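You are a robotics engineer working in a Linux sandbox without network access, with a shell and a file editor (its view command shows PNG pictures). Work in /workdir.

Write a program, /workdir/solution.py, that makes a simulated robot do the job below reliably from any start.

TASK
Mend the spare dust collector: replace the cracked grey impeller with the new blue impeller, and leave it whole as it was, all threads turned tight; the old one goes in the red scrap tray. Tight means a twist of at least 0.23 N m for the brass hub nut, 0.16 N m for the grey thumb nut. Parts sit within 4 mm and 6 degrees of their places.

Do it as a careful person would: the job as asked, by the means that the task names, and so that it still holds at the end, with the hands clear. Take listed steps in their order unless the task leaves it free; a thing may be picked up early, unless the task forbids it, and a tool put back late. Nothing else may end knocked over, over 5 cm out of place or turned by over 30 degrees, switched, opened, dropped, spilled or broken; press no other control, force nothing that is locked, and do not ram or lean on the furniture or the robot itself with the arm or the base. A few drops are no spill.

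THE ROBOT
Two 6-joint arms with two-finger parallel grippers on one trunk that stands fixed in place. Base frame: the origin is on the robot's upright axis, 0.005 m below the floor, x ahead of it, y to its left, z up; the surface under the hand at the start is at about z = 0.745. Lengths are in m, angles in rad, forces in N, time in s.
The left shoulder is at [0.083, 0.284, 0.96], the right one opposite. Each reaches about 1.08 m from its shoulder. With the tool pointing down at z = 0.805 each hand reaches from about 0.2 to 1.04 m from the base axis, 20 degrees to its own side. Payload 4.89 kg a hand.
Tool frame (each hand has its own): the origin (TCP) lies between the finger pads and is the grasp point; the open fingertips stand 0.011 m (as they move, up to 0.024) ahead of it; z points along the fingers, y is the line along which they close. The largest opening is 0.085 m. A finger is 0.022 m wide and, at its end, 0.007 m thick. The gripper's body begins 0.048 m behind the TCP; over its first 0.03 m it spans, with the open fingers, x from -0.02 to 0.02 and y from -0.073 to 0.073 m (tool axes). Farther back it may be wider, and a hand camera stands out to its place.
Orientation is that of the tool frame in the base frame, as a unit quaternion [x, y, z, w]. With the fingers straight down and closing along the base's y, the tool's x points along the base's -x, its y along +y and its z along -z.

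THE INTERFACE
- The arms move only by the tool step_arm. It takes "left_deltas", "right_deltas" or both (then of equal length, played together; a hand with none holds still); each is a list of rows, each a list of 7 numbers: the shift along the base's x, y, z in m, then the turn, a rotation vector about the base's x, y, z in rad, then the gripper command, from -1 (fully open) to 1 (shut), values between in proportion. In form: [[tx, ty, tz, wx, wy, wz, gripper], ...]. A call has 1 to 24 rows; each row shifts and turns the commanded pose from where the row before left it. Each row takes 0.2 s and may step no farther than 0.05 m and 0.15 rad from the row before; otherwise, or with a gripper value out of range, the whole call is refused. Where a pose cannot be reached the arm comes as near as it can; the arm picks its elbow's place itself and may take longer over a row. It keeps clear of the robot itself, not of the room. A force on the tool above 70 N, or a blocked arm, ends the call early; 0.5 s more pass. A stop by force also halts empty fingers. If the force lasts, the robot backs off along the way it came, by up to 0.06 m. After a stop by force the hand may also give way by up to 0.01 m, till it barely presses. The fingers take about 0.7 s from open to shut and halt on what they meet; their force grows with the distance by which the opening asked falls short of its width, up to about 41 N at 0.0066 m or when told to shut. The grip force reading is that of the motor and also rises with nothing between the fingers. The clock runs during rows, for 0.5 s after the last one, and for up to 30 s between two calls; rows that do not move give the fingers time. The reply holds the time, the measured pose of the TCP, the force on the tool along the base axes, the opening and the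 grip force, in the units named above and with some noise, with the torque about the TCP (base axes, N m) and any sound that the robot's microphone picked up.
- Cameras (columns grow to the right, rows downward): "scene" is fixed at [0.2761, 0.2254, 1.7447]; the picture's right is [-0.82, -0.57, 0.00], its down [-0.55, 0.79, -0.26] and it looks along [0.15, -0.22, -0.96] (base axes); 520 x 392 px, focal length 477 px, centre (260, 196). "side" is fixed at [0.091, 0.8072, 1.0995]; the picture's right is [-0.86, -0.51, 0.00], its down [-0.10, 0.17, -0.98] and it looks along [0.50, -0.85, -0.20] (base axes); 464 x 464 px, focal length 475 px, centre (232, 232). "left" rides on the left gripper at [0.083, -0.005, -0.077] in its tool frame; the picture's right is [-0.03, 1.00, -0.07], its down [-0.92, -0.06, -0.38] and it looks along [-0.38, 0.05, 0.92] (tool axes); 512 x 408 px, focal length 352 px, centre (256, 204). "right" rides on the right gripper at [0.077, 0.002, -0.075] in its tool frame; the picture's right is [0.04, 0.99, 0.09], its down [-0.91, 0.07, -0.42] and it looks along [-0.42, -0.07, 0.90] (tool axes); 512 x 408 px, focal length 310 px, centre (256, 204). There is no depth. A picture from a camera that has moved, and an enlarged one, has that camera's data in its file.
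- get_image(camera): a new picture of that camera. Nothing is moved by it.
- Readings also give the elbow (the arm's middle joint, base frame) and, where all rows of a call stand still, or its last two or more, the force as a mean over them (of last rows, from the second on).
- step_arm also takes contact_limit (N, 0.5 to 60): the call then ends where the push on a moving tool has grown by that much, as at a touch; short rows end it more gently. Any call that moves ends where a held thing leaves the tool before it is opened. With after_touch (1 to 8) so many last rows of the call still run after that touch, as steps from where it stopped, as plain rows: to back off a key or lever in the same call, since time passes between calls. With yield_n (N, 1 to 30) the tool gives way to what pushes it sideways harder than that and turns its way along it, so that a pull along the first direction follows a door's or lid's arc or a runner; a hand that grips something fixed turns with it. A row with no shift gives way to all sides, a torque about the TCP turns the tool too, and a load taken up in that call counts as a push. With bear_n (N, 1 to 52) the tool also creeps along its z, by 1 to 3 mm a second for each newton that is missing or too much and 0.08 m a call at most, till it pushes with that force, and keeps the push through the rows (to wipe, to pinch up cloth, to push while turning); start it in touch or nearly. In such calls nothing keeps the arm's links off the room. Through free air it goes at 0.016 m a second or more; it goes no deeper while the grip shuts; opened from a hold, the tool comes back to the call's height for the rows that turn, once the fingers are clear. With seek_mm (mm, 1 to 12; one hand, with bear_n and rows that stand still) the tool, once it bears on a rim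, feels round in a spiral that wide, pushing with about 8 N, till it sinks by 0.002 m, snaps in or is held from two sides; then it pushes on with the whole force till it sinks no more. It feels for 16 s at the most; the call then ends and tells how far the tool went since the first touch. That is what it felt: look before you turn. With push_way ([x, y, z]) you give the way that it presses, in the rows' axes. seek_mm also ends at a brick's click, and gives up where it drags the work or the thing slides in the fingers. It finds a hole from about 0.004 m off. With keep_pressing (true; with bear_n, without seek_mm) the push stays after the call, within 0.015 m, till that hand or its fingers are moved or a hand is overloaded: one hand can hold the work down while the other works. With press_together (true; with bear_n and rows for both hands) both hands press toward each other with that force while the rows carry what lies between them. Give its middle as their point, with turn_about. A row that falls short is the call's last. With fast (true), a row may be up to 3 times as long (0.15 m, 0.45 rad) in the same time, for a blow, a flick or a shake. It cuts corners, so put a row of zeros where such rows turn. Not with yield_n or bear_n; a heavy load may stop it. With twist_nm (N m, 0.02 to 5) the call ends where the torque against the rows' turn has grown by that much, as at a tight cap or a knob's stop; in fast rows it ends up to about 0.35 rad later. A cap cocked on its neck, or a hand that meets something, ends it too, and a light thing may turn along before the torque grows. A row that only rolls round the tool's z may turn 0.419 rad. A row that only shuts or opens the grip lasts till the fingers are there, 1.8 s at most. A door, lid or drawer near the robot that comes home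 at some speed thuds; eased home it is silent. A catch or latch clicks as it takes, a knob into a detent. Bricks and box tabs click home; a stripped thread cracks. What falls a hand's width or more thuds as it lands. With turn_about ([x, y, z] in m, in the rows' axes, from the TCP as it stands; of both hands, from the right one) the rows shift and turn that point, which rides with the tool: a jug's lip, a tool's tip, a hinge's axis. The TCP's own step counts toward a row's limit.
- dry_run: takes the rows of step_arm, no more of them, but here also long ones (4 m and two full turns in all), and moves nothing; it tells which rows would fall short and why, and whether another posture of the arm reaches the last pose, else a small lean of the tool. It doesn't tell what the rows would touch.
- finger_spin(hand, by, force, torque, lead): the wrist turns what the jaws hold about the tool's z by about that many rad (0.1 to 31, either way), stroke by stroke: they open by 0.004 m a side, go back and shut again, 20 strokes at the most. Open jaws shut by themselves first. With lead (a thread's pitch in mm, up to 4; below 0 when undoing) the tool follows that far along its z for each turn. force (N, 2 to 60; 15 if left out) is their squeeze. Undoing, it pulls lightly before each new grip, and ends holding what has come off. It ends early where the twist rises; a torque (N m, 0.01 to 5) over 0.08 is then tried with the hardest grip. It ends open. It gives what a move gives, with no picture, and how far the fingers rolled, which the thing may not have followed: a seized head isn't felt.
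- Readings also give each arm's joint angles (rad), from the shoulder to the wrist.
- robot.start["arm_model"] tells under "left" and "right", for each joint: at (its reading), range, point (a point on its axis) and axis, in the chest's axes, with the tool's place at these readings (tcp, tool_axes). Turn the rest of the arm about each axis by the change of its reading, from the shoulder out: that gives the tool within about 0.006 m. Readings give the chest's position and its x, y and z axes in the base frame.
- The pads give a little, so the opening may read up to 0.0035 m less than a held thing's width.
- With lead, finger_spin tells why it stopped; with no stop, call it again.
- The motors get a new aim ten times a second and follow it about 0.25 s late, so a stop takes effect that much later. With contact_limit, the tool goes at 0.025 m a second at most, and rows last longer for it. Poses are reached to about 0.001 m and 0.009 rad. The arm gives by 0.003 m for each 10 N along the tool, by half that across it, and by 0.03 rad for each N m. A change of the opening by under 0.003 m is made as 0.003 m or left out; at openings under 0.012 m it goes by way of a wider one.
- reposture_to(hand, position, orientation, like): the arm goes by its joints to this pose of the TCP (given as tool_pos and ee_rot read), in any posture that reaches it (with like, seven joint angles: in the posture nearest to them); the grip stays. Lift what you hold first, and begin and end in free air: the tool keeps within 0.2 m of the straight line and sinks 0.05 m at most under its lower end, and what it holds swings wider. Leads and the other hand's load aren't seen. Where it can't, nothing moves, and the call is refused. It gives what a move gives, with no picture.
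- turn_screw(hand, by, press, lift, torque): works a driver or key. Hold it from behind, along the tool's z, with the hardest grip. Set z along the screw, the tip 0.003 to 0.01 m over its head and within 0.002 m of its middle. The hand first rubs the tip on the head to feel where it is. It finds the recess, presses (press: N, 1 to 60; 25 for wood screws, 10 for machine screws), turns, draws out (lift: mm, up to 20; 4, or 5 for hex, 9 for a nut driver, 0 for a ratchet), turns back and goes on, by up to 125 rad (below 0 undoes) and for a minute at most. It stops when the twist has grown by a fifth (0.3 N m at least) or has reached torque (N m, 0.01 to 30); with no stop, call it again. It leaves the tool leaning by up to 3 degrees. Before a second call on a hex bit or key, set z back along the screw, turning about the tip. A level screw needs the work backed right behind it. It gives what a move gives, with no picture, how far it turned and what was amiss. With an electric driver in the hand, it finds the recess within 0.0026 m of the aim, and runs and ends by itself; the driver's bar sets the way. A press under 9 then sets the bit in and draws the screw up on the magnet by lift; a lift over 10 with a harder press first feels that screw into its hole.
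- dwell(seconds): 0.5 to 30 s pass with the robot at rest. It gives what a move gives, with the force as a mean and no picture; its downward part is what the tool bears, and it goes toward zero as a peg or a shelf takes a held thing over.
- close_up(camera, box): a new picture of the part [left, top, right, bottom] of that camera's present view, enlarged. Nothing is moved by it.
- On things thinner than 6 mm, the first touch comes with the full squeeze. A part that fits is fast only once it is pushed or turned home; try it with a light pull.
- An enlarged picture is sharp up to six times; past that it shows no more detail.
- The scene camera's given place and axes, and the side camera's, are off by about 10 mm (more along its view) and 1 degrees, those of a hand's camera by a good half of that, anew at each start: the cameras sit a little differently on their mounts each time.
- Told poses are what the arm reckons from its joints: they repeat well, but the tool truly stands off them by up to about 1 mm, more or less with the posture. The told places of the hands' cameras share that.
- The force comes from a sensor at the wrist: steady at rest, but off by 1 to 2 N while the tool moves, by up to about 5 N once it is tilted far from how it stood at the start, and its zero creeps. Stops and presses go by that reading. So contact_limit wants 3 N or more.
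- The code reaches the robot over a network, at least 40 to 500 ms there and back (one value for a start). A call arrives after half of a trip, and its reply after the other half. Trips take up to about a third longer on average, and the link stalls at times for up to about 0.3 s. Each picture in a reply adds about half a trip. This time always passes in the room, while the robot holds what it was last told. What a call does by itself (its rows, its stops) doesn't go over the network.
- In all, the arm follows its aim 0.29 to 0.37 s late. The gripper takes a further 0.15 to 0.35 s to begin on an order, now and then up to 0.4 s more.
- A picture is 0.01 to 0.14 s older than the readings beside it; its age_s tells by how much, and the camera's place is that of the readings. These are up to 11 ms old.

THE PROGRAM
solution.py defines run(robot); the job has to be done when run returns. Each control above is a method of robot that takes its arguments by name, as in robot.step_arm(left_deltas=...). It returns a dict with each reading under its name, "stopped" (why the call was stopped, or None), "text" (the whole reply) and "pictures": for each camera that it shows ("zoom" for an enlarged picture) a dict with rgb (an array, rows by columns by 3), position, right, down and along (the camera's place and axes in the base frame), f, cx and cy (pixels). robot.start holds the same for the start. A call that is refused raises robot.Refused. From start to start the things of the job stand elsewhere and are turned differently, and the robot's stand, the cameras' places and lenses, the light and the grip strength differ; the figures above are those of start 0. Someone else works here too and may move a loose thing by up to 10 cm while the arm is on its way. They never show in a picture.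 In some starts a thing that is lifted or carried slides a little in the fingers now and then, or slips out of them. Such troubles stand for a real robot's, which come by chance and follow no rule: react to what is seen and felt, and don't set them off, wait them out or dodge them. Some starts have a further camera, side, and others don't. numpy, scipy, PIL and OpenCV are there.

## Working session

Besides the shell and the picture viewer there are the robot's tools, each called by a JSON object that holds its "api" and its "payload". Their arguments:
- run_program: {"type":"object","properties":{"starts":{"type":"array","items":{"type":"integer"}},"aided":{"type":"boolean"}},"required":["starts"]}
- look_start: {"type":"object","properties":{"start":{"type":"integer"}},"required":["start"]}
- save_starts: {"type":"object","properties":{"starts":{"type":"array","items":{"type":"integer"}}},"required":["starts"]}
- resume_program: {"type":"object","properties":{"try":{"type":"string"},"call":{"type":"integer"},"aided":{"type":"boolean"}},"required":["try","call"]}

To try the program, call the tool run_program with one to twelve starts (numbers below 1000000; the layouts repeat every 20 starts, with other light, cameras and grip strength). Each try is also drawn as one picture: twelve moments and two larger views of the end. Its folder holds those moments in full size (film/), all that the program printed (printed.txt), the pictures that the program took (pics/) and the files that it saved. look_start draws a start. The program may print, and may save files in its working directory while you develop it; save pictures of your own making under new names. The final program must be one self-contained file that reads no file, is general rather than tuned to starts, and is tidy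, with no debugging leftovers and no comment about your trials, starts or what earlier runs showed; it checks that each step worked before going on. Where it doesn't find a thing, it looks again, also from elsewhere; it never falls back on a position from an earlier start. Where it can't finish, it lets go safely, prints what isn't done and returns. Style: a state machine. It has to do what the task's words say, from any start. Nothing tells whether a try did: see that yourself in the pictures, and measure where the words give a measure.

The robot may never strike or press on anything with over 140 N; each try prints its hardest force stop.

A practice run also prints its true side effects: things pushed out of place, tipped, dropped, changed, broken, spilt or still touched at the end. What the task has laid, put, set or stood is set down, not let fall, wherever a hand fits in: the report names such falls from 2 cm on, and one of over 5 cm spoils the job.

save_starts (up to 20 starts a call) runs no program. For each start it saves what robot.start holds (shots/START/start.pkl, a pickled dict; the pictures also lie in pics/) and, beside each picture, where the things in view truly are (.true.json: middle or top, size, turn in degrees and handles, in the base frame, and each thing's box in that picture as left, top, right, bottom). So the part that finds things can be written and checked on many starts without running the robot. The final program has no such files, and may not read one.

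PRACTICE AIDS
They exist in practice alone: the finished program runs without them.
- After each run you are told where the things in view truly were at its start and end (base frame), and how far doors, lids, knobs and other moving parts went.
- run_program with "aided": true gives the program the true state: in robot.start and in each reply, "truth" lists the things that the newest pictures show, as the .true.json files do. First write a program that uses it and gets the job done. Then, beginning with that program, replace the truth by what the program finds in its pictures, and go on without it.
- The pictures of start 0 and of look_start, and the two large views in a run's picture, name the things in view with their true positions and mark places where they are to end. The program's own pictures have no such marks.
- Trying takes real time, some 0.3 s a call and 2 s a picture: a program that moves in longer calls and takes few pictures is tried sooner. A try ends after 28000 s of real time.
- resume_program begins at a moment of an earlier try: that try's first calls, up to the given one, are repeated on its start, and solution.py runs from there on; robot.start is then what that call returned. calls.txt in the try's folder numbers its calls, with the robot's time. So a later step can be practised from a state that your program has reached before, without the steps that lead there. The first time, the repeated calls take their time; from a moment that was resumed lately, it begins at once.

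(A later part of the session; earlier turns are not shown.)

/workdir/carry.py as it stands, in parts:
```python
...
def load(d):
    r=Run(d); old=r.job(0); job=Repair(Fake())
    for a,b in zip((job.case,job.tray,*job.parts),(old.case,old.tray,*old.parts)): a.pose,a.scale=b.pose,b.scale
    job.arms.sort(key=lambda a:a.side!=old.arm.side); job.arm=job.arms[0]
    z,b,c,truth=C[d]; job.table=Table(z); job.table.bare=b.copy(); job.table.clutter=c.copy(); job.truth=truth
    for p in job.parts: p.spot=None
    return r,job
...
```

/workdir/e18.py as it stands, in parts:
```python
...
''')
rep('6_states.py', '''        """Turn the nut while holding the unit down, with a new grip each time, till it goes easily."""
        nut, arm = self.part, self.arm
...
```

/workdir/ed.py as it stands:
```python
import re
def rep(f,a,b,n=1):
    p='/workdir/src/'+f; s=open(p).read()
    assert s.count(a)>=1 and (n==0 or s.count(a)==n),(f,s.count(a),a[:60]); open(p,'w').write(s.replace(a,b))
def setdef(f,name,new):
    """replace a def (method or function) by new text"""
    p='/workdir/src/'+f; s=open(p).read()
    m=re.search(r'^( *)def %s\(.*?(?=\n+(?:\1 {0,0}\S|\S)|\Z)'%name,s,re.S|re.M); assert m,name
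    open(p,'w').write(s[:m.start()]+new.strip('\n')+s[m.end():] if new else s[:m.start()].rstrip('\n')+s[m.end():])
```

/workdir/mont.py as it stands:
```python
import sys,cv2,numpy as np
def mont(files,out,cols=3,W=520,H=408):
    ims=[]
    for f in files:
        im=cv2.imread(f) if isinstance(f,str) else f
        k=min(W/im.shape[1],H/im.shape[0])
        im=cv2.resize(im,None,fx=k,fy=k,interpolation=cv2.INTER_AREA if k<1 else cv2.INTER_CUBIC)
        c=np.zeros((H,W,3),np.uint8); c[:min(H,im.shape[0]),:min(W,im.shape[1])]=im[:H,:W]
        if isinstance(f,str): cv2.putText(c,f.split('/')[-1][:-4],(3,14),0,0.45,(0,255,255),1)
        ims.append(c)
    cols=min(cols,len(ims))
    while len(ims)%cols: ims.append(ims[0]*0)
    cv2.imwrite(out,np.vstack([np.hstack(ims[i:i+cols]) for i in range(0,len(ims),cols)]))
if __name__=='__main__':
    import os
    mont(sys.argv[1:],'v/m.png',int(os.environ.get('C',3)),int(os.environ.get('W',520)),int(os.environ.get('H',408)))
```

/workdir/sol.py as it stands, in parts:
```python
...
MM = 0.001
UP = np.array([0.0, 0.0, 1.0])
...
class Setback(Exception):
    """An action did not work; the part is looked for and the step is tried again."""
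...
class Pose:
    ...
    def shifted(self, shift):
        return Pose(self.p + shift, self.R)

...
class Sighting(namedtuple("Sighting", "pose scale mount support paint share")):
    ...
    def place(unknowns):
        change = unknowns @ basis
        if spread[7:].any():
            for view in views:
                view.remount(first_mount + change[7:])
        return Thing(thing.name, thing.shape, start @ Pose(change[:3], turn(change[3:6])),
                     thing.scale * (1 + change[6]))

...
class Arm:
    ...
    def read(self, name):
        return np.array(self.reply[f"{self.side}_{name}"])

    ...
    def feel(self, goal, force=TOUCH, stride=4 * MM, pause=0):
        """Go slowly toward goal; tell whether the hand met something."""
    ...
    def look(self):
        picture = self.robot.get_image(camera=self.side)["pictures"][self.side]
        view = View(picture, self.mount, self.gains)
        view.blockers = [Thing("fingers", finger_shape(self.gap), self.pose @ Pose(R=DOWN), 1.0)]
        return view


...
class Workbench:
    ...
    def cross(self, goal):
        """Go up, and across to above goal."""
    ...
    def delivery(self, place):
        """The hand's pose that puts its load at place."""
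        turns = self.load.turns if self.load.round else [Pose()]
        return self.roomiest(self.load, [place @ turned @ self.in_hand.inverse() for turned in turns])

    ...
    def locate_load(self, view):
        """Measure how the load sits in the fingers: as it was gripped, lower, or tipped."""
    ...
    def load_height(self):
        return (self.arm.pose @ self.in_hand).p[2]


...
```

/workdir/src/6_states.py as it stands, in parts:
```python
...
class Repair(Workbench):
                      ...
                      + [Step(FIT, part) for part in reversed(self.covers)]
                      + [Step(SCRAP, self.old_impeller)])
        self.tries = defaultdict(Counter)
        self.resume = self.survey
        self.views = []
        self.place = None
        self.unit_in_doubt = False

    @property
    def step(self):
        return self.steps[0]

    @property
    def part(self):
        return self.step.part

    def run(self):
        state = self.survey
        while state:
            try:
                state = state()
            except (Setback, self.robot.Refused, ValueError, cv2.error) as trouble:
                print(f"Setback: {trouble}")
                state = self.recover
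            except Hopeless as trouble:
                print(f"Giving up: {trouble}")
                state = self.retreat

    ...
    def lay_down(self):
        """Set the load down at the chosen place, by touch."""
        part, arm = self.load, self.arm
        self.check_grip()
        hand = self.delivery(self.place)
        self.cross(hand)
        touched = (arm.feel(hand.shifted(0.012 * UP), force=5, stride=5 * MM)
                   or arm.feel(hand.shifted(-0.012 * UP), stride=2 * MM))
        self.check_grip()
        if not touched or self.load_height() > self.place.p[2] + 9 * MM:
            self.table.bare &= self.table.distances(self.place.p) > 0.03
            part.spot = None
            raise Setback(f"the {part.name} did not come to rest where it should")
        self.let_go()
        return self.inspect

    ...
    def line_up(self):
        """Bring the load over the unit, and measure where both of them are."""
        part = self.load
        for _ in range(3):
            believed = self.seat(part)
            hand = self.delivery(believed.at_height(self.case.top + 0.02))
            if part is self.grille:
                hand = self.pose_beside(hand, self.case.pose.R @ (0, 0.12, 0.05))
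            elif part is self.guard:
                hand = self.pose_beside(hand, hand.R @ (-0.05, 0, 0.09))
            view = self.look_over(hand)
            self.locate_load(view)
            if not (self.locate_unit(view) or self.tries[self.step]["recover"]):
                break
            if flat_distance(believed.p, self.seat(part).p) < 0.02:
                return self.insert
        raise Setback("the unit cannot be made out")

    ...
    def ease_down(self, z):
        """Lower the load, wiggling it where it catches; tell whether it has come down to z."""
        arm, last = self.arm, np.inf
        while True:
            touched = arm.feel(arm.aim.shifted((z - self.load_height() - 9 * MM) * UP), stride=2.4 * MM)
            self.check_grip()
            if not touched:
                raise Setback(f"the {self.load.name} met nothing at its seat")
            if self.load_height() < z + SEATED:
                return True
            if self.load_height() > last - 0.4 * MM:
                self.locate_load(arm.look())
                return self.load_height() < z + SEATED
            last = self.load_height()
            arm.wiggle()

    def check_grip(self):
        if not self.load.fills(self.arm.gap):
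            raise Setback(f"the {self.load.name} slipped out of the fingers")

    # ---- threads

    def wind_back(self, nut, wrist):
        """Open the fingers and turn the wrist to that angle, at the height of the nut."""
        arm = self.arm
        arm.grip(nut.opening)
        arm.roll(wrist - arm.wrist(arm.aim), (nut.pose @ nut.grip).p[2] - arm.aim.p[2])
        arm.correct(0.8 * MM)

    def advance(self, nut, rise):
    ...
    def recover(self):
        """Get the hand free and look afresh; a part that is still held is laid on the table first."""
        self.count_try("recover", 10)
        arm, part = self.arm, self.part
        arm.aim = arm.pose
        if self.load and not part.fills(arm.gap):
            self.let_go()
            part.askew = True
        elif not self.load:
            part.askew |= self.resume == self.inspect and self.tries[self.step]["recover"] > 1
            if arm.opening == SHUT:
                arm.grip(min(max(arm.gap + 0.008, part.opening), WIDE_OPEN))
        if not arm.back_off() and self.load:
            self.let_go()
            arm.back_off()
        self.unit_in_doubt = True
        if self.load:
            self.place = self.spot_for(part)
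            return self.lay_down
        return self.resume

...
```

```bash
cd /workdir && cat > e20.py <<'EOF'
from ed import *
rep('6_states.py', '''        """Set the load down at the chosen place, by touch."""
        part, arm = self.load, self.arm
        self.check_grip()
        hand = self.delivery(self.place)
        self.cross(hand)
        touched = (arm.feel(hand.shifted(0.012 * UP), force=5, stride=5 * MM)
                   or arm.feel(hand.shifted(-0.012 * UP), stride=2 * MM))
        self.check_grip()
        if not touched or self.load_height() > self.place.p[2] + 9 * MM:
''', '''        """Set the load down at the chosen place, by touch; after a setback it may hang awry."""
        part, arm = self.load, self.arm
        self.check_grip()
        hand, doubt = self.delivery(self.place), 0.12 * part.radius * bool(self.setbacks)
        self.cross(hand)
        touched = (arm.feel(hand.shifted(0.012 * UP), force=5, stride=5 * MM)
                   or arm.feel(hand.shifted(-(0.012 + doubt) * UP), stride=2 * MM))
        self.check_grip()
        if not touched or self.load_height() > self.place.p[2] + 9 * MM + doubt:
''')
rep('6_states.py', '''    def run(self):
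        state = self.survey
''', '''    @property
    def setbacks(self):
        return self.tries[self.step]["recover"]

    def run(self):
        state = self.survey
''')
s=open('src/6_states.py').read()
s=s.replace('or self.tries[self.step]["recover"]','or self.setbacks').replace('and self.tries[self.step]["recover"] > 1','and self.setbacks > 1')
s=s.replace('self.locate_load(view)','self.check_hold(view)').replace('self.locate_load(arm.look())','self.check_hold(arm.look())')
open('src/6_states.py','w').write(s)
rep('6_states.py', '''    # ---- threads
''', '''    def check_hold(self, view):
        """Measure how the load sits in the fingers; one that has tipped is to be gripped anew."""
        self.locate_load(view)
        if self.in_hand.tilt > 0.06 and self.setbacks < 5:
            raise Setback(f"the {self.load.name} has tipped in the fingers")

    # ---- threads
''')
EOF
python3 e20.py; grep -n 'setbacks\|"recover"' src/6_states.py
cat > picmap.py <<'EOF'
import sys,glob
run=sys.argv[1]; a,b=int(sys.argv[2]),int(sys.argv[3])
N=sorted(int(f.split('/')[-1].split('_')[0]) for f in glob.glob('runs/%s/pics/*.png'%run)); N=[n for n in N if n]
k=0;p=0;on=False
for l in open('runs/%s/calls.txt'%run):
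    c,t,_,w=l.split()[:4]; t=float(t)
    if w=='get_image':
        if N[k]==a: on=True
        if on: print('\n[%s pic %d t=%.0f]'%(c,N[k],t),end=' ')
        if N[k]==b: break
        k+=1
    elif on: print('%s:%.1f'%(c,t-p),end=' ')
    p=t
print()
EOF
python3 picmap.py 027_start233 574 736; python3 picmap.py 027_start229 524 552; for r in 016_start121 015_start108; do grep -m8 " T [a-z]" runs/$r/log.txt | grep -E "padded|pleated|fan"; done
```

```text
31:    def setbacks(self):
32:        return self.tries[self.step]["recover"]
201:        hand, doubt = self.delivery(self.place), 0.12 * part.radius * bool(self.setbacks)
237:            if not (self.locate_unit(view) or self.setbacks):
285:        if self.in_hand.tilt > 0.06 and self.setbacks < 5:
336:            if height > THREAD_LENGTH - 0.6 * MM or self.setbacks:
394:        self.count_try("recover", 10)
401:            part.askew |= self.resume == self.inspect and self.setbacks > 1

[521 pic 574 t=1037] 522:2.4 523:1.2 524:1.1 525:1.1 526:1.7 527:3.5 528:1.2 529:1.3 530:1.2 531:2.7 532:1.9 533:4.0 534:1.7 535:1.1 536:3.9 537:2.0 538:4.0 539:1.1 540:1.9 541:1.2 542:4.0 543:1.9 544:3.9 545:1.2 546:1.7 547:1.1 548:3.9 549:2.0 550:4.0 551:1.2 552:1.7 553:1.1 554:4.0 555:2.0 556:4.0 557:1.1 558:1.8 559:1.1 560:6.1 561:5.5 562:1.6 563:3.9 564:1.7 565:1.1 566:3.2 567:1.5 568:1.6 569:1.1 570:1.7 571:1.1 572:1.1 573:1.1 574:1.2 575:1.1 576:1.2 577:1.1 578:1.2 579:1.1 580:1.1 581:1.1 582:1.1 583:1.1 584:1.1 585:1.1 586:1.4 587:1.2 588:1.8 589:1.1 590:1.4 
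[591 pic 647 t=1172] 592:2.1 593:1.3 
[594 pic 650 t=1175] 595:2.4 596:1.4 
[597 pic 653 t=1179] 598:2.5 599:3.5 
[600 pic 656 t=1186] 601:2.6 
[602 pic 658 t=1188] 603:2.9 604:1.1 605:1.1 606:1.7 607:1.2 608:1.1 609:1.1 610:1.9 611:1.3 612:1.6 613:2.4 614:1.3 
[615 pic 671 t=1207] 616:2.4 617:1.2 618:1.8 619:3.5 620:1.2 621:1.2 622:1.1 623:2.6 624:1.9 625:3.9 626:1.8 627:1.1 628:3.9 629:2.0 630:3.9 631:1.1 632:1.7 633:1.2 634:3.9 635:2.1 636:4.2 637:1.1 638:1.7 639:1.1 640:3.9 641:2.0 642:3.9 643:1.1 644:1.8 645:1.1 646:3.9 647:1.9 648:3.9 649:1.2 650:1.7 651:1.1 652:5.7 653:5.6 654:1.5 655:4.0 656:2.1 657:1.1 658:3.9 659:1.6 660:1.9 661:2.0 662:1.1 663:1.1 664:1.1 665:1.2 666:1.1 667:1.2 668:1.1 669:1.2 670:1.4 671:1.5 672:1.1 673:1.5 674:1.2 675:1.9 676:1.1 677:1.4 
[678 pic 736 t=1336] 

[474 pic 524 t=864] 475:2.2 476:1.0 477:1.9 478:2.4 479:1.2 480:1.6 481:1.7 482:1.2 
[483 pic 533 t=877] 484:1.5 485:1.6 486:0.9 487:1.0 488:3.1 489:3.3 490:0.9 491:1.8 492:3.4 493:1.1 494:1.3 495:1.6 
[496 pic 546 t=899] 497:1.5 498:1.8 499:1.4 500:3.1 
[501 pic 552 t=907] 
      T fan guard [0.436, 0.116, 0.82] -94.0 0 [0.814, 0.826]
      T pleated filter cassette [0.436, 0.116, 0.831] -94.0 0 [0.822, 0.84]
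      T padded grille [0.436, 0.116, 0.842] -94.0 0 [0.822, 0.862]
      T fan guard [0.474, 0.152, 0.814] -87.0 0 [0.808, 0.82]
      T pleated filter cassette [0.474, 0.152, 0.825] -87.0 0 [0.816, 0.834]
      T padded grille [0.474, 0.152, 0.837] -87.0 0 [0.816, 0.857]
```

```bash
cd /workdir && P=runs/027_start233/pics; Q=runs/027_start229/pics; C=3 W=426 H=340 python3 mont.py $P/{574,647,653}_left.png $Q/{515,546,683}_left.png
```

```text
(no output)
```

View /workdir/v/m.png

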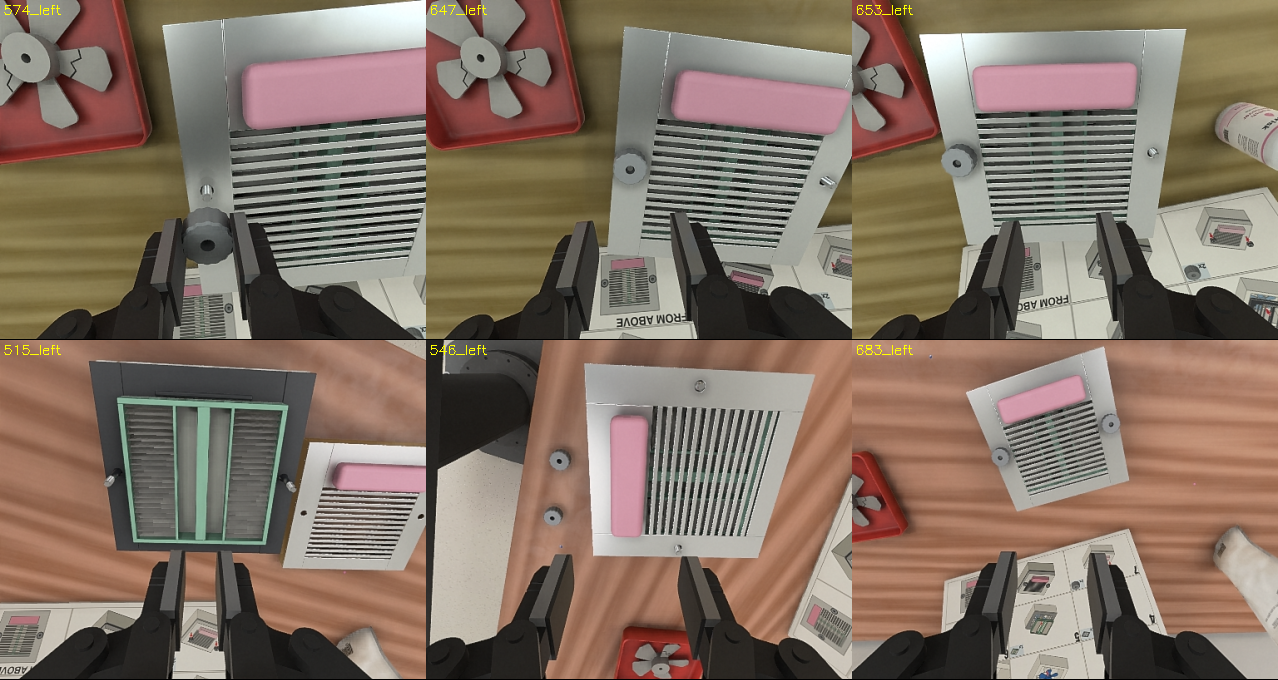

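```bash
cd /workdir; wc -l src/*; diff sol.py v/solution_025.py | head -50
```

```text
   429 src/1_geometry.py
   388 src/2_vision.py
   173 src/3_arm.py
    86 src/4_table.py
   486 src/5_job.py
   433 src/6_states.py
   150 src/dev.py
  2145 total
```

```bash
cd /workdir; cat src/6_states.py
```

```text
# --------------------------------------------------------------------------- the job

Step = namedtuple("Step", "goal part")
TAKE_OFF, SCRAP, FIT = "take off", "scrap", "fit"


class Repair(Workbench):
    """The state machine: each state is a method that returns the next one."""

    def __init__(self, robot):
        super().__init__(robot)
        self.steps = ([Step(TAKE_OFF, part) for part in self.covers]
                      + [Step(SCRAP, self.old_impeller), Step(FIT, self.new_impeller)]
                      + [Step(FIT, part) for part in reversed(self.covers)]
                      + [Step(SCRAP, self.old_impeller)])
        self.tries = defaultdict(Counter)
        self.resume = self.survey
        self.views = []
        self.place = None
        self.unit_in_doubt = False

    @property
    def step(self):
        return self.steps[0]

    @property
    def part(self):
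        return self.step.part

    @property
    def setbacks(self):
        return self.tries[self.step]["recover"]

    def run(self):
        state = self.survey
        while state:
            try:
                state = state()
            except (Setback, self.robot.Refused, ValueError, cv2.error) as trouble:
                print(f"Setback: {trouble}")
                state = self.recover
            except Hopeless as trouble:
                print(f"Giving up: {trouble}")
                state = self.retreat

    def count_try(self, what, limit):
        self.tries[self.step][what] += 1
        if self.tries[self.step][what] > limit:
            raise Hopeless(f"too many tries to {self.step.goal} the {self.part.name}")

    # ---- getting to know the table

    def survey(self):
        """Find the unit with the scene camera, or else with a hand's camera."""
        for arm in self.arms:
            self.rest(arm)
        z = NOMINAL_TABLE_Z + self.grille.seat.p[2]
        for view in itertools.chain([self.scene_view()], self.overviews(np.array([0.6, 0.1]))):
            sighting = best_fit(self.grille, [view], candidates(self.grille, view, z), LEVEL, reach=6 * MM)
            if sighting:
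                self.grille.pose = sighting.pose.at_height(z)
                self.arms.sort(key=lambda arm: flat_distance(arm.shoulder, self.grille.pose.p))
                self.rest(self.arm)
                return self.measure_unit
        raise Setback("the dust collector is nowhere to be seen")

    def measure_unit(self):
        """Calibrate the hand camera on the grille, and take the grille's height by touch."""
        arm, grille = self.arm, self.grille
        arm.grip(WIDE_OPEN)
        self.views, sightings = self.sight_all_round(grille)
        rough = calibrate(grille, self.views, sightings, 0.02)
        self.adopt_calibration(grille, rough)
        grille.scale = rough.scale
        arm.grip(0.02)
        reach = grille.height + fingertip_reach(arm.gap)
        touch = Pose(grille.pose.apply([0, 0.015, reach]), yaw=arm.aim.yaw)
        arm.move(touch.shifted(0.045 * UP))
        arm.feel(touch.shifted(-0.045 * UP), stride=2.5 * MM)
        arm.move(arm.aim.shifted(8 * MM * UP))
        if not arm.feel(arm.aim.shifted(-0.02 * UP), stride=2 * MM):
            raise Setback("the fingers did not find the grille")
        grille.pose = grille.pose.at_height(arm.pose.p[2] - reach)
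        arm.move(touch.shifted(0.08 * UP))
        result = calibrate(grille, self.views, sightings, 0.3 * MM)
        self.adopt_calibration(grille, result)
        for thing in (self.case, *self.parts):
            thing.scale = result.scale
        steel = np.array(grid((-72, 72), (-70, -40, 40, 70), GRILLE.height)) * grille.mm
        arm.gains = white_balance(self.views, grille.pose.apply(steel))
        self.case.pose = grille.pose @ grille.seat.inverse()
        for part in (*self.covers, self.old_impeller):
            part.pose = self.seat(part)
        self.table = Table(self.case.pose.p[2])
        return self.chart_table

    def chart_table(self):
        """Find the tray, the blue impeller, and a free place for each part that comes off."""
        self.arm.grip(WIDE_OPEN)
        views, scene = list(self.overviews(self.case.pose.p)), self.scene_view()
        self.measure_tray([*views, scene])
        if not (self.recognise(self.new_impeller, *views) or self.recognise(self.new_impeller, scene)):
            raise Setback("the blue impeller is nowhere to be seen")
        for view in self.views:
            view.remount(self.arm.mount)
        self.table.chart(views + self.views, self.others())
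        self.plan_spots()
        self.resume = self.inspect
        return self.inspect

    # ---- one step after the other

    def inspect(self):
        """Look at the present step's part: the step is done, or the part says what to do."""
        goal, part = self.step
        self.count_try("inspect", 18)
        self.arm.grip(part.opening)
        if self.unit_in_doubt and not (part.askew and not part.round):
            self.use(self.arms[0])
            self.search_unit()
            self.unit_in_doubt = False
        if not self.locate(part):
            self.make_way(margin=0.15)
            raise Setback(f"the {part.name} cannot be made out")
        part.threaded = self.is_on_thread(part)
        if self.is_done():
            del self.tries[self.steps.pop(0)]
            if goal != TAKE_OFF:
                part.spot = None
            if not self.steps:
                return self.retreat
            self.use(self.arms[0])
            return self.inspect
        if part.threaded:
            self.reach_for(part)
            return self.screw_down if goal == FIT else self.loosen
        if self.hindrance(part, self.grasp(part)) and self.make_way(margin=0):
            return self.inspect
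        return self.pick_up

    def is_done(self):
        goal, part = self.step
        if part.askew:
            return False
        if goal == FIT:
            return part.tight and part.threaded if part.torque else self.is_seated(part)
        if goal == SCRAP:
            return self.tray.covers(part.pose.p, -0.04)
        return self.bearer_at(part.pose.p) is None

    def use(self, arm):
        if arm is not self.arm:
            self.rest(self.arm)
            self.arm = arm

    def make_way(self, margin):
        """Plan to take out an impeller under which the hub nut may have fallen; tell whether there is one."""
        nut = self.hub_nut
        for impeller, goal in ((self.new_impeller, FIT), (self.old_impeller, SCRAP)):
            bearer = self.bearer_at(impeller.pose.p)
            if self.part is nut and bearer and bearer.covers(nut.pose.p, margin) and not nut.threaded:
                self.steps[:0] = [Step(TAKE_OFF, impeller), Step(TAKE_OFF, nut), Step(goal, impeller)]
                nut.askew = True
                return True
        return False

    def pick_up(self):
        """Grip the part with an arm that can take it on, and lift it off its guide."""
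        goal, part = self.step
        self.place = (self.spot_for(part) if goal == TAKE_OFF
                      else self.tray.pose if goal == SCRAP else self.seat(part))
        deliver = {TAKE_OFF: self.lay_down, SCRAP: self.scrap, FIT: self.line_up}[goal]
        able = [arm for arm in self.arms if arm.reaches((part.pose @ part.grip).p)]
        if not able:
            raise Hopeless(f"the {part.name} is out of reach")
        direct = [arm for arm in able if arm.reaches((self.place @ part.grip).p)]
        if not direct or part.askew:
            self.place, deliver = self.spot_for(part, direct[:1] or self.arms), self.lay_down
        if (direct or able)[0] is not self.arm:
            self.use((direct or able)[0])
            if not self.arm.calibrated:
                self.adopt_calibration(part, calibrate(part, *self.sight_all_round(part), 0.3 * MM))
            return self.inspect
        rise = 0.04 if part.askew else 6 * MM + part.guided * self.case.covers(part.pose.p)
        self.reach_for(part)
        self.close_on(part)
        self.take(part)
        gripped = self.arm.aim
        if all(self.arm.feel(gripped.shifted(rise * UP), force) for force in (7, 10, 15)):
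            self.arm.feel(gripped, force=7)
            self.let_go()
            raise Setback(f"the {part.name} sticks")
        self.check_grip()
        return deliver

    def lay_down(self):
        """Set the load down at the chosen place, by touch; after a setback it may hang awry."""
        part, arm = self.load, self.arm
        self.check_grip()
        hand, doubt = self.delivery(self.place), 0.12 * part.radius * bool(self.setbacks)
        self.cross(hand)
        touched = (arm.feel(hand.shifted(0.012 * UP), force=5, stride=5 * MM)
                   or arm.feel(hand.shifted(-(0.012 + doubt) * UP), stride=2 * MM))
        self.check_grip()
        if not touched or self.load_height() > self.place.p[2] + 9 * MM + doubt:
            self.table.bare &= self.table.distances(self.place.p) > 0.03
            part.spot = None
            raise Setback(f"the {part.name} did not come to rest where it should")
        self.let_go()
        return self.inspect

    def scrap(self):
        """See that the tray is still there, and lay the load into its middle."""
        for _ in range(3):
            believed = self.tray.pose
            view = self.look_from(self.delivery(believed).shifted(0.11 * UP))
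            if not self.recognise(self.tray, view):
                self.search(self.tray)
            elif flat_distance(believed.p, self.tray.pose.p) < 0.02 and self.arm.reaches(believed.p):
                self.place = self.tray.pose.shifted(TRAY_FLOOR * UP)
                return self.lay_down
        raise Setback("the tray is not to be found in this arm's reach")

    def line_up(self):
        """Bring the load over the unit, and measure where both of them are."""
        part = self.load
        for _ in range(3):
            believed = self.seat(part)
            hand = self.delivery(believed.at_height(self.case.top + 0.02))
            if part is self.grille:
                hand = self.pose_beside(hand, self.case.pose.R @ (0, 0.12, 0.05))
            elif part is self.guard:
                hand = self.pose_beside(hand, hand.R @ (-0.05, 0, 0.09))
            view = self.look_over(hand)
            self.check_hold(view)
            if not (self.locate_unit(view) or self.setbacks):
                break
            if flat_distance(believed.p, self.seat(part).p) < 0.02:
                return self.insert
        raise Setback("the unit cannot be made out")

    def insert(self):
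        """Lower the load onto its guide; where it catches, try again beside that place."""
        part, arm = self.load, self.arm
        end = self.seat(part).shifted(THREAD_LENGTH * bool(part.torque) * UP)
        above = self.seat(part).shifted((part.guided + 4 * MM) * UP)
        self.travel(self.delivery(above))
        for offset in MM * np.vstack([(0, 0, 0), (0, 0, 0), ring(1.5, 0, 4), ring(2.8, 0, 6)]):
            arm.settle(self.delivery(above).shifted(offset), 0.4 * MM, lever=0 if part.round else 0.075)
            if self.ease_down(end.p[2]):
                if part.torque:
                    part.pose = end
                    return self.screw_down
                if not part.round:
                    arm.wiggle()
                self.let_go()
                return self.inspect
            arm.move(arm.aim.at_height(self.delivery(above).p[2]), stride=0.01)
        raise Setback(f"the {part.name} does not go onto its seat")

    def ease_down(self, z):
        """Lower the load, wiggling it where it catches; tell whether it has come down to z."""
        arm, last = self.arm, np.inf
        while True:
            touched = arm.feel(arm.aim.shifted((z - self.load_height() - 9 * MM) * UP), stride=2.4 * MM)
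            self.check_grip()
            if not touched:
                raise Setback(f"the {self.load.name} met nothing at its seat")
            if self.load_height() < z + SEATED:
                return True
            if self.load_height() > last - 0.4 * MM:
                self.check_hold(arm.look())
                return self.load_height() < z + SEATED
            last = self.load_height()
            arm.wiggle()

    def check_grip(self):
        if not self.load.fills(self.arm.gap):
            raise Setback(f"the {self.load.name} slipped out of the fingers")

    def check_hold(self, view):
        """Measure how the load sits in the fingers; one that has tipped is to be gripped anew."""
        self.locate_load(view)
        if self.in_hand.tilt > 0.06 and self.setbacks < 5:
            raise Setback(f"the {self.load.name} has tipped in the fingers")

    # ---- threads

    def wind_back(self, nut, wrist):
        """Open the fingers and turn the wrist to that angle, at the height of the nut."""
        arm = self.arm
        arm.grip(nut.opening)
        arm.roll(wrist - arm.wrist(arm.aim), (nut.pose @ nut.grip).p[2] - arm.aim.p[2])
        arm.correct(0.8 * MM)

    def advance(self, nut, rise):
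        """Reckon the nut to have gone so far up its thread; give its height over the seat."""
        seat_z = self.seat(nut).p[2]
        height = np.clip(nut.pose.p[2] + rise - seat_z, 0, THREAD_LENGTH)
        nut.pose = nut.pose.at_height(seat_z + height)
        return height

    def loosen(self):
        """Turn the nut while holding the unit down, with a new grip each time, till it goes easily.

        A nut that stands high may merely have caught on its thread; it is first run in a little.
        """
        nut, arm = self.part, self.arm
        nut.tight, nut.tight_passes = False, 0
        if self.advance(nut, 0) > THREAD_LENGTH / 3:
            self.wind_back(nut, 0)
            self.close_on(nut)
            arm.roll(-WRIST_RANGE, -2 * MM, swing=0.125, twist_nm=0.1)
        for _ in range(12):
            self.wind_back(nut, -WRIST_RANGE)
            zero = arm.twist
            self.close_on(nut)
            gripped_z = arm.aim.p[2]
            arm.move(arm.aim.shifted(-PRESS * UP))
            arm.roll(0.9, -1.5 * MM, swing=0.1)
            loose = abs(arm.twist - zero) < 0.15
            arm.move(arm.aim.at_height(gripped_z))
            if loose:
                return self.unscrew
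        raise Setback(f"the {nut.name} does not come loose")

    def unscrew(self):
        """Turn the nut up its thread stroke by stroke, till a light pull lifts it."""
        nut, arm = self.part, self.arm
        for _ in range(11):
            angle = WRIST_RANGE - arm.wrist(arm.aim)
            if arm.roll(angle, angle * RISE_PER_RADIAN, twist_nm=0.25):
                raise Setback(f"the {nut.name} does not turn freely")
            height = self.advance(nut, angle * RISE_PER_RADIAN)
            if height > THREAD_LENGTH - 0.6 * MM or self.setbacks:
                self.take(nut)
                if not arm.feel(arm.aim.shifted(7 * MM * UP), stride=2 * MM):
                    nut.threaded = False
                    self.in_hand, self.place = Pose(self.in_hand.p * UP), self.spot_for(nut)
                    return self.lay_down
                self.load = None
            self.wind_back(nut, -WRIST_RANGE)
            self.close_on(nut)
        raise Setback(f"the {nut.name} does not come off")

    def screw_down(self):
        """Turn the nut down its thread stroke by stroke, the last ones slowly, till it bears."""
        nut, arm = self.part, self.arm
        nut.threaded = True
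        for _ in range(11):
            if not self.load:
                self.wind_back(nut, WRIST_RANGE)
                self.close_on(nut)
            self.load = None
            arm.move(arm.aim.shifted(-2 * MM * UP))
            angle = -WRIST_RANGE - arm.wrist(arm.aim)
            rise = angle * RISE_PER_RADIAN
            if self.advance(nut, rise) < 1.2 * MM:
                if arm.roll(angle, rise, swing=0.125, twist_nm=0.1):
                    return self.tighten
            elif arm.roll(angle, rise, twist_nm=0.15):
                break
        self.steps.insert(0, Step(TAKE_OFF, nut))
        raise Setback(f"the {nut.name} does not run down its thread")

    def tighten(self):
        """Turn the nut on in small steps, holding the unit down, till the twist is well over tight.

        Weak fingers slip round before that; then it has to peak over tight in three passes.
        """
        nut, arm = self.part, self.arm
        self.count_try("tighten", 14)
        self.advance(nut, -THREAD_LENGTH)
        self.wind_back(nut, min(arm.wrist(arm.aim) + 1.5, WRIST_RANGE))
        zero = arm.twist
        self.close_on(nut)
        arm.move(arm.aim.shifted(-PRESS * UP))
        twists = []
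        while len(twists) < 18 and sum(twists[-5:-1]) / 4 < nut.torque + 0.1:
            arm.roll(-0.06, -0.1 * MM)
            twists.append(arm.twist - zero)
        held, peak = (np.convolve(twists, np.ones(n) / n, "valid").max() for n in (4, 2))
        nut.tight_passes += peak > nut.torque + 0.01
        nut.tight = nut.tight_passes >= 3 or (held > nut.torque + 0.07 and twists[-1] > nut.torque / 2)
        arm.move(arm.aim.at_height(arm.pose.p[2] + MM))
        arm.grip(nut.opening)
        return self.inspect if nut.tight else self.tighten if nut.tight_passes else self.screw_down

    # ---- endings

    def recover(self):
        """Get the hand free and look afresh; a part that is still held is laid on the table first."""
        self.count_try("recover", 10)
        arm, part = self.arm, self.part
        arm.aim = arm.pose
        if self.load and not part.fills(arm.gap):
            self.let_go()
            part.askew = True
        elif not self.load:
            part.askew |= self.resume == self.inspect and self.setbacks > 1
            if arm.opening == SHUT:
                arm.grip(min(max(arm.gap + 0.008, part.opening), WIDE_OPEN))
        if not arm.back_off() and self.load:
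            self.let_go()
            arm.back_off()
        self.unit_in_doubt = True
        if self.load:
            self.place = self.spot_for(part)
            return self.lay_down
        return self.resume

    def retreat(self):
        """Lower a part that is still held until it rests, let go, and take the hand out of the way."""
        try:
            if self.load:
                self.arm.feel(self.arm.aim.at_height(self.table.z + 0.02))
            if self.arm.opening == SHUT:
                self.arm.grip(self.part.opening)
            self.rest(self.arm)
        except (Setback, self.robot.Refused) as trouble:
            print(f"The hand could not withdraw: {trouble}")
        return self.report

    def report(self):
        for goal, part in dict.fromkeys(self.steps):
            print(f"Not done: {goal} the {part.name}")
        if not self.steps:
            print("The dust collector is mended.")


def run(robot):
    Repair(robot).run()
```

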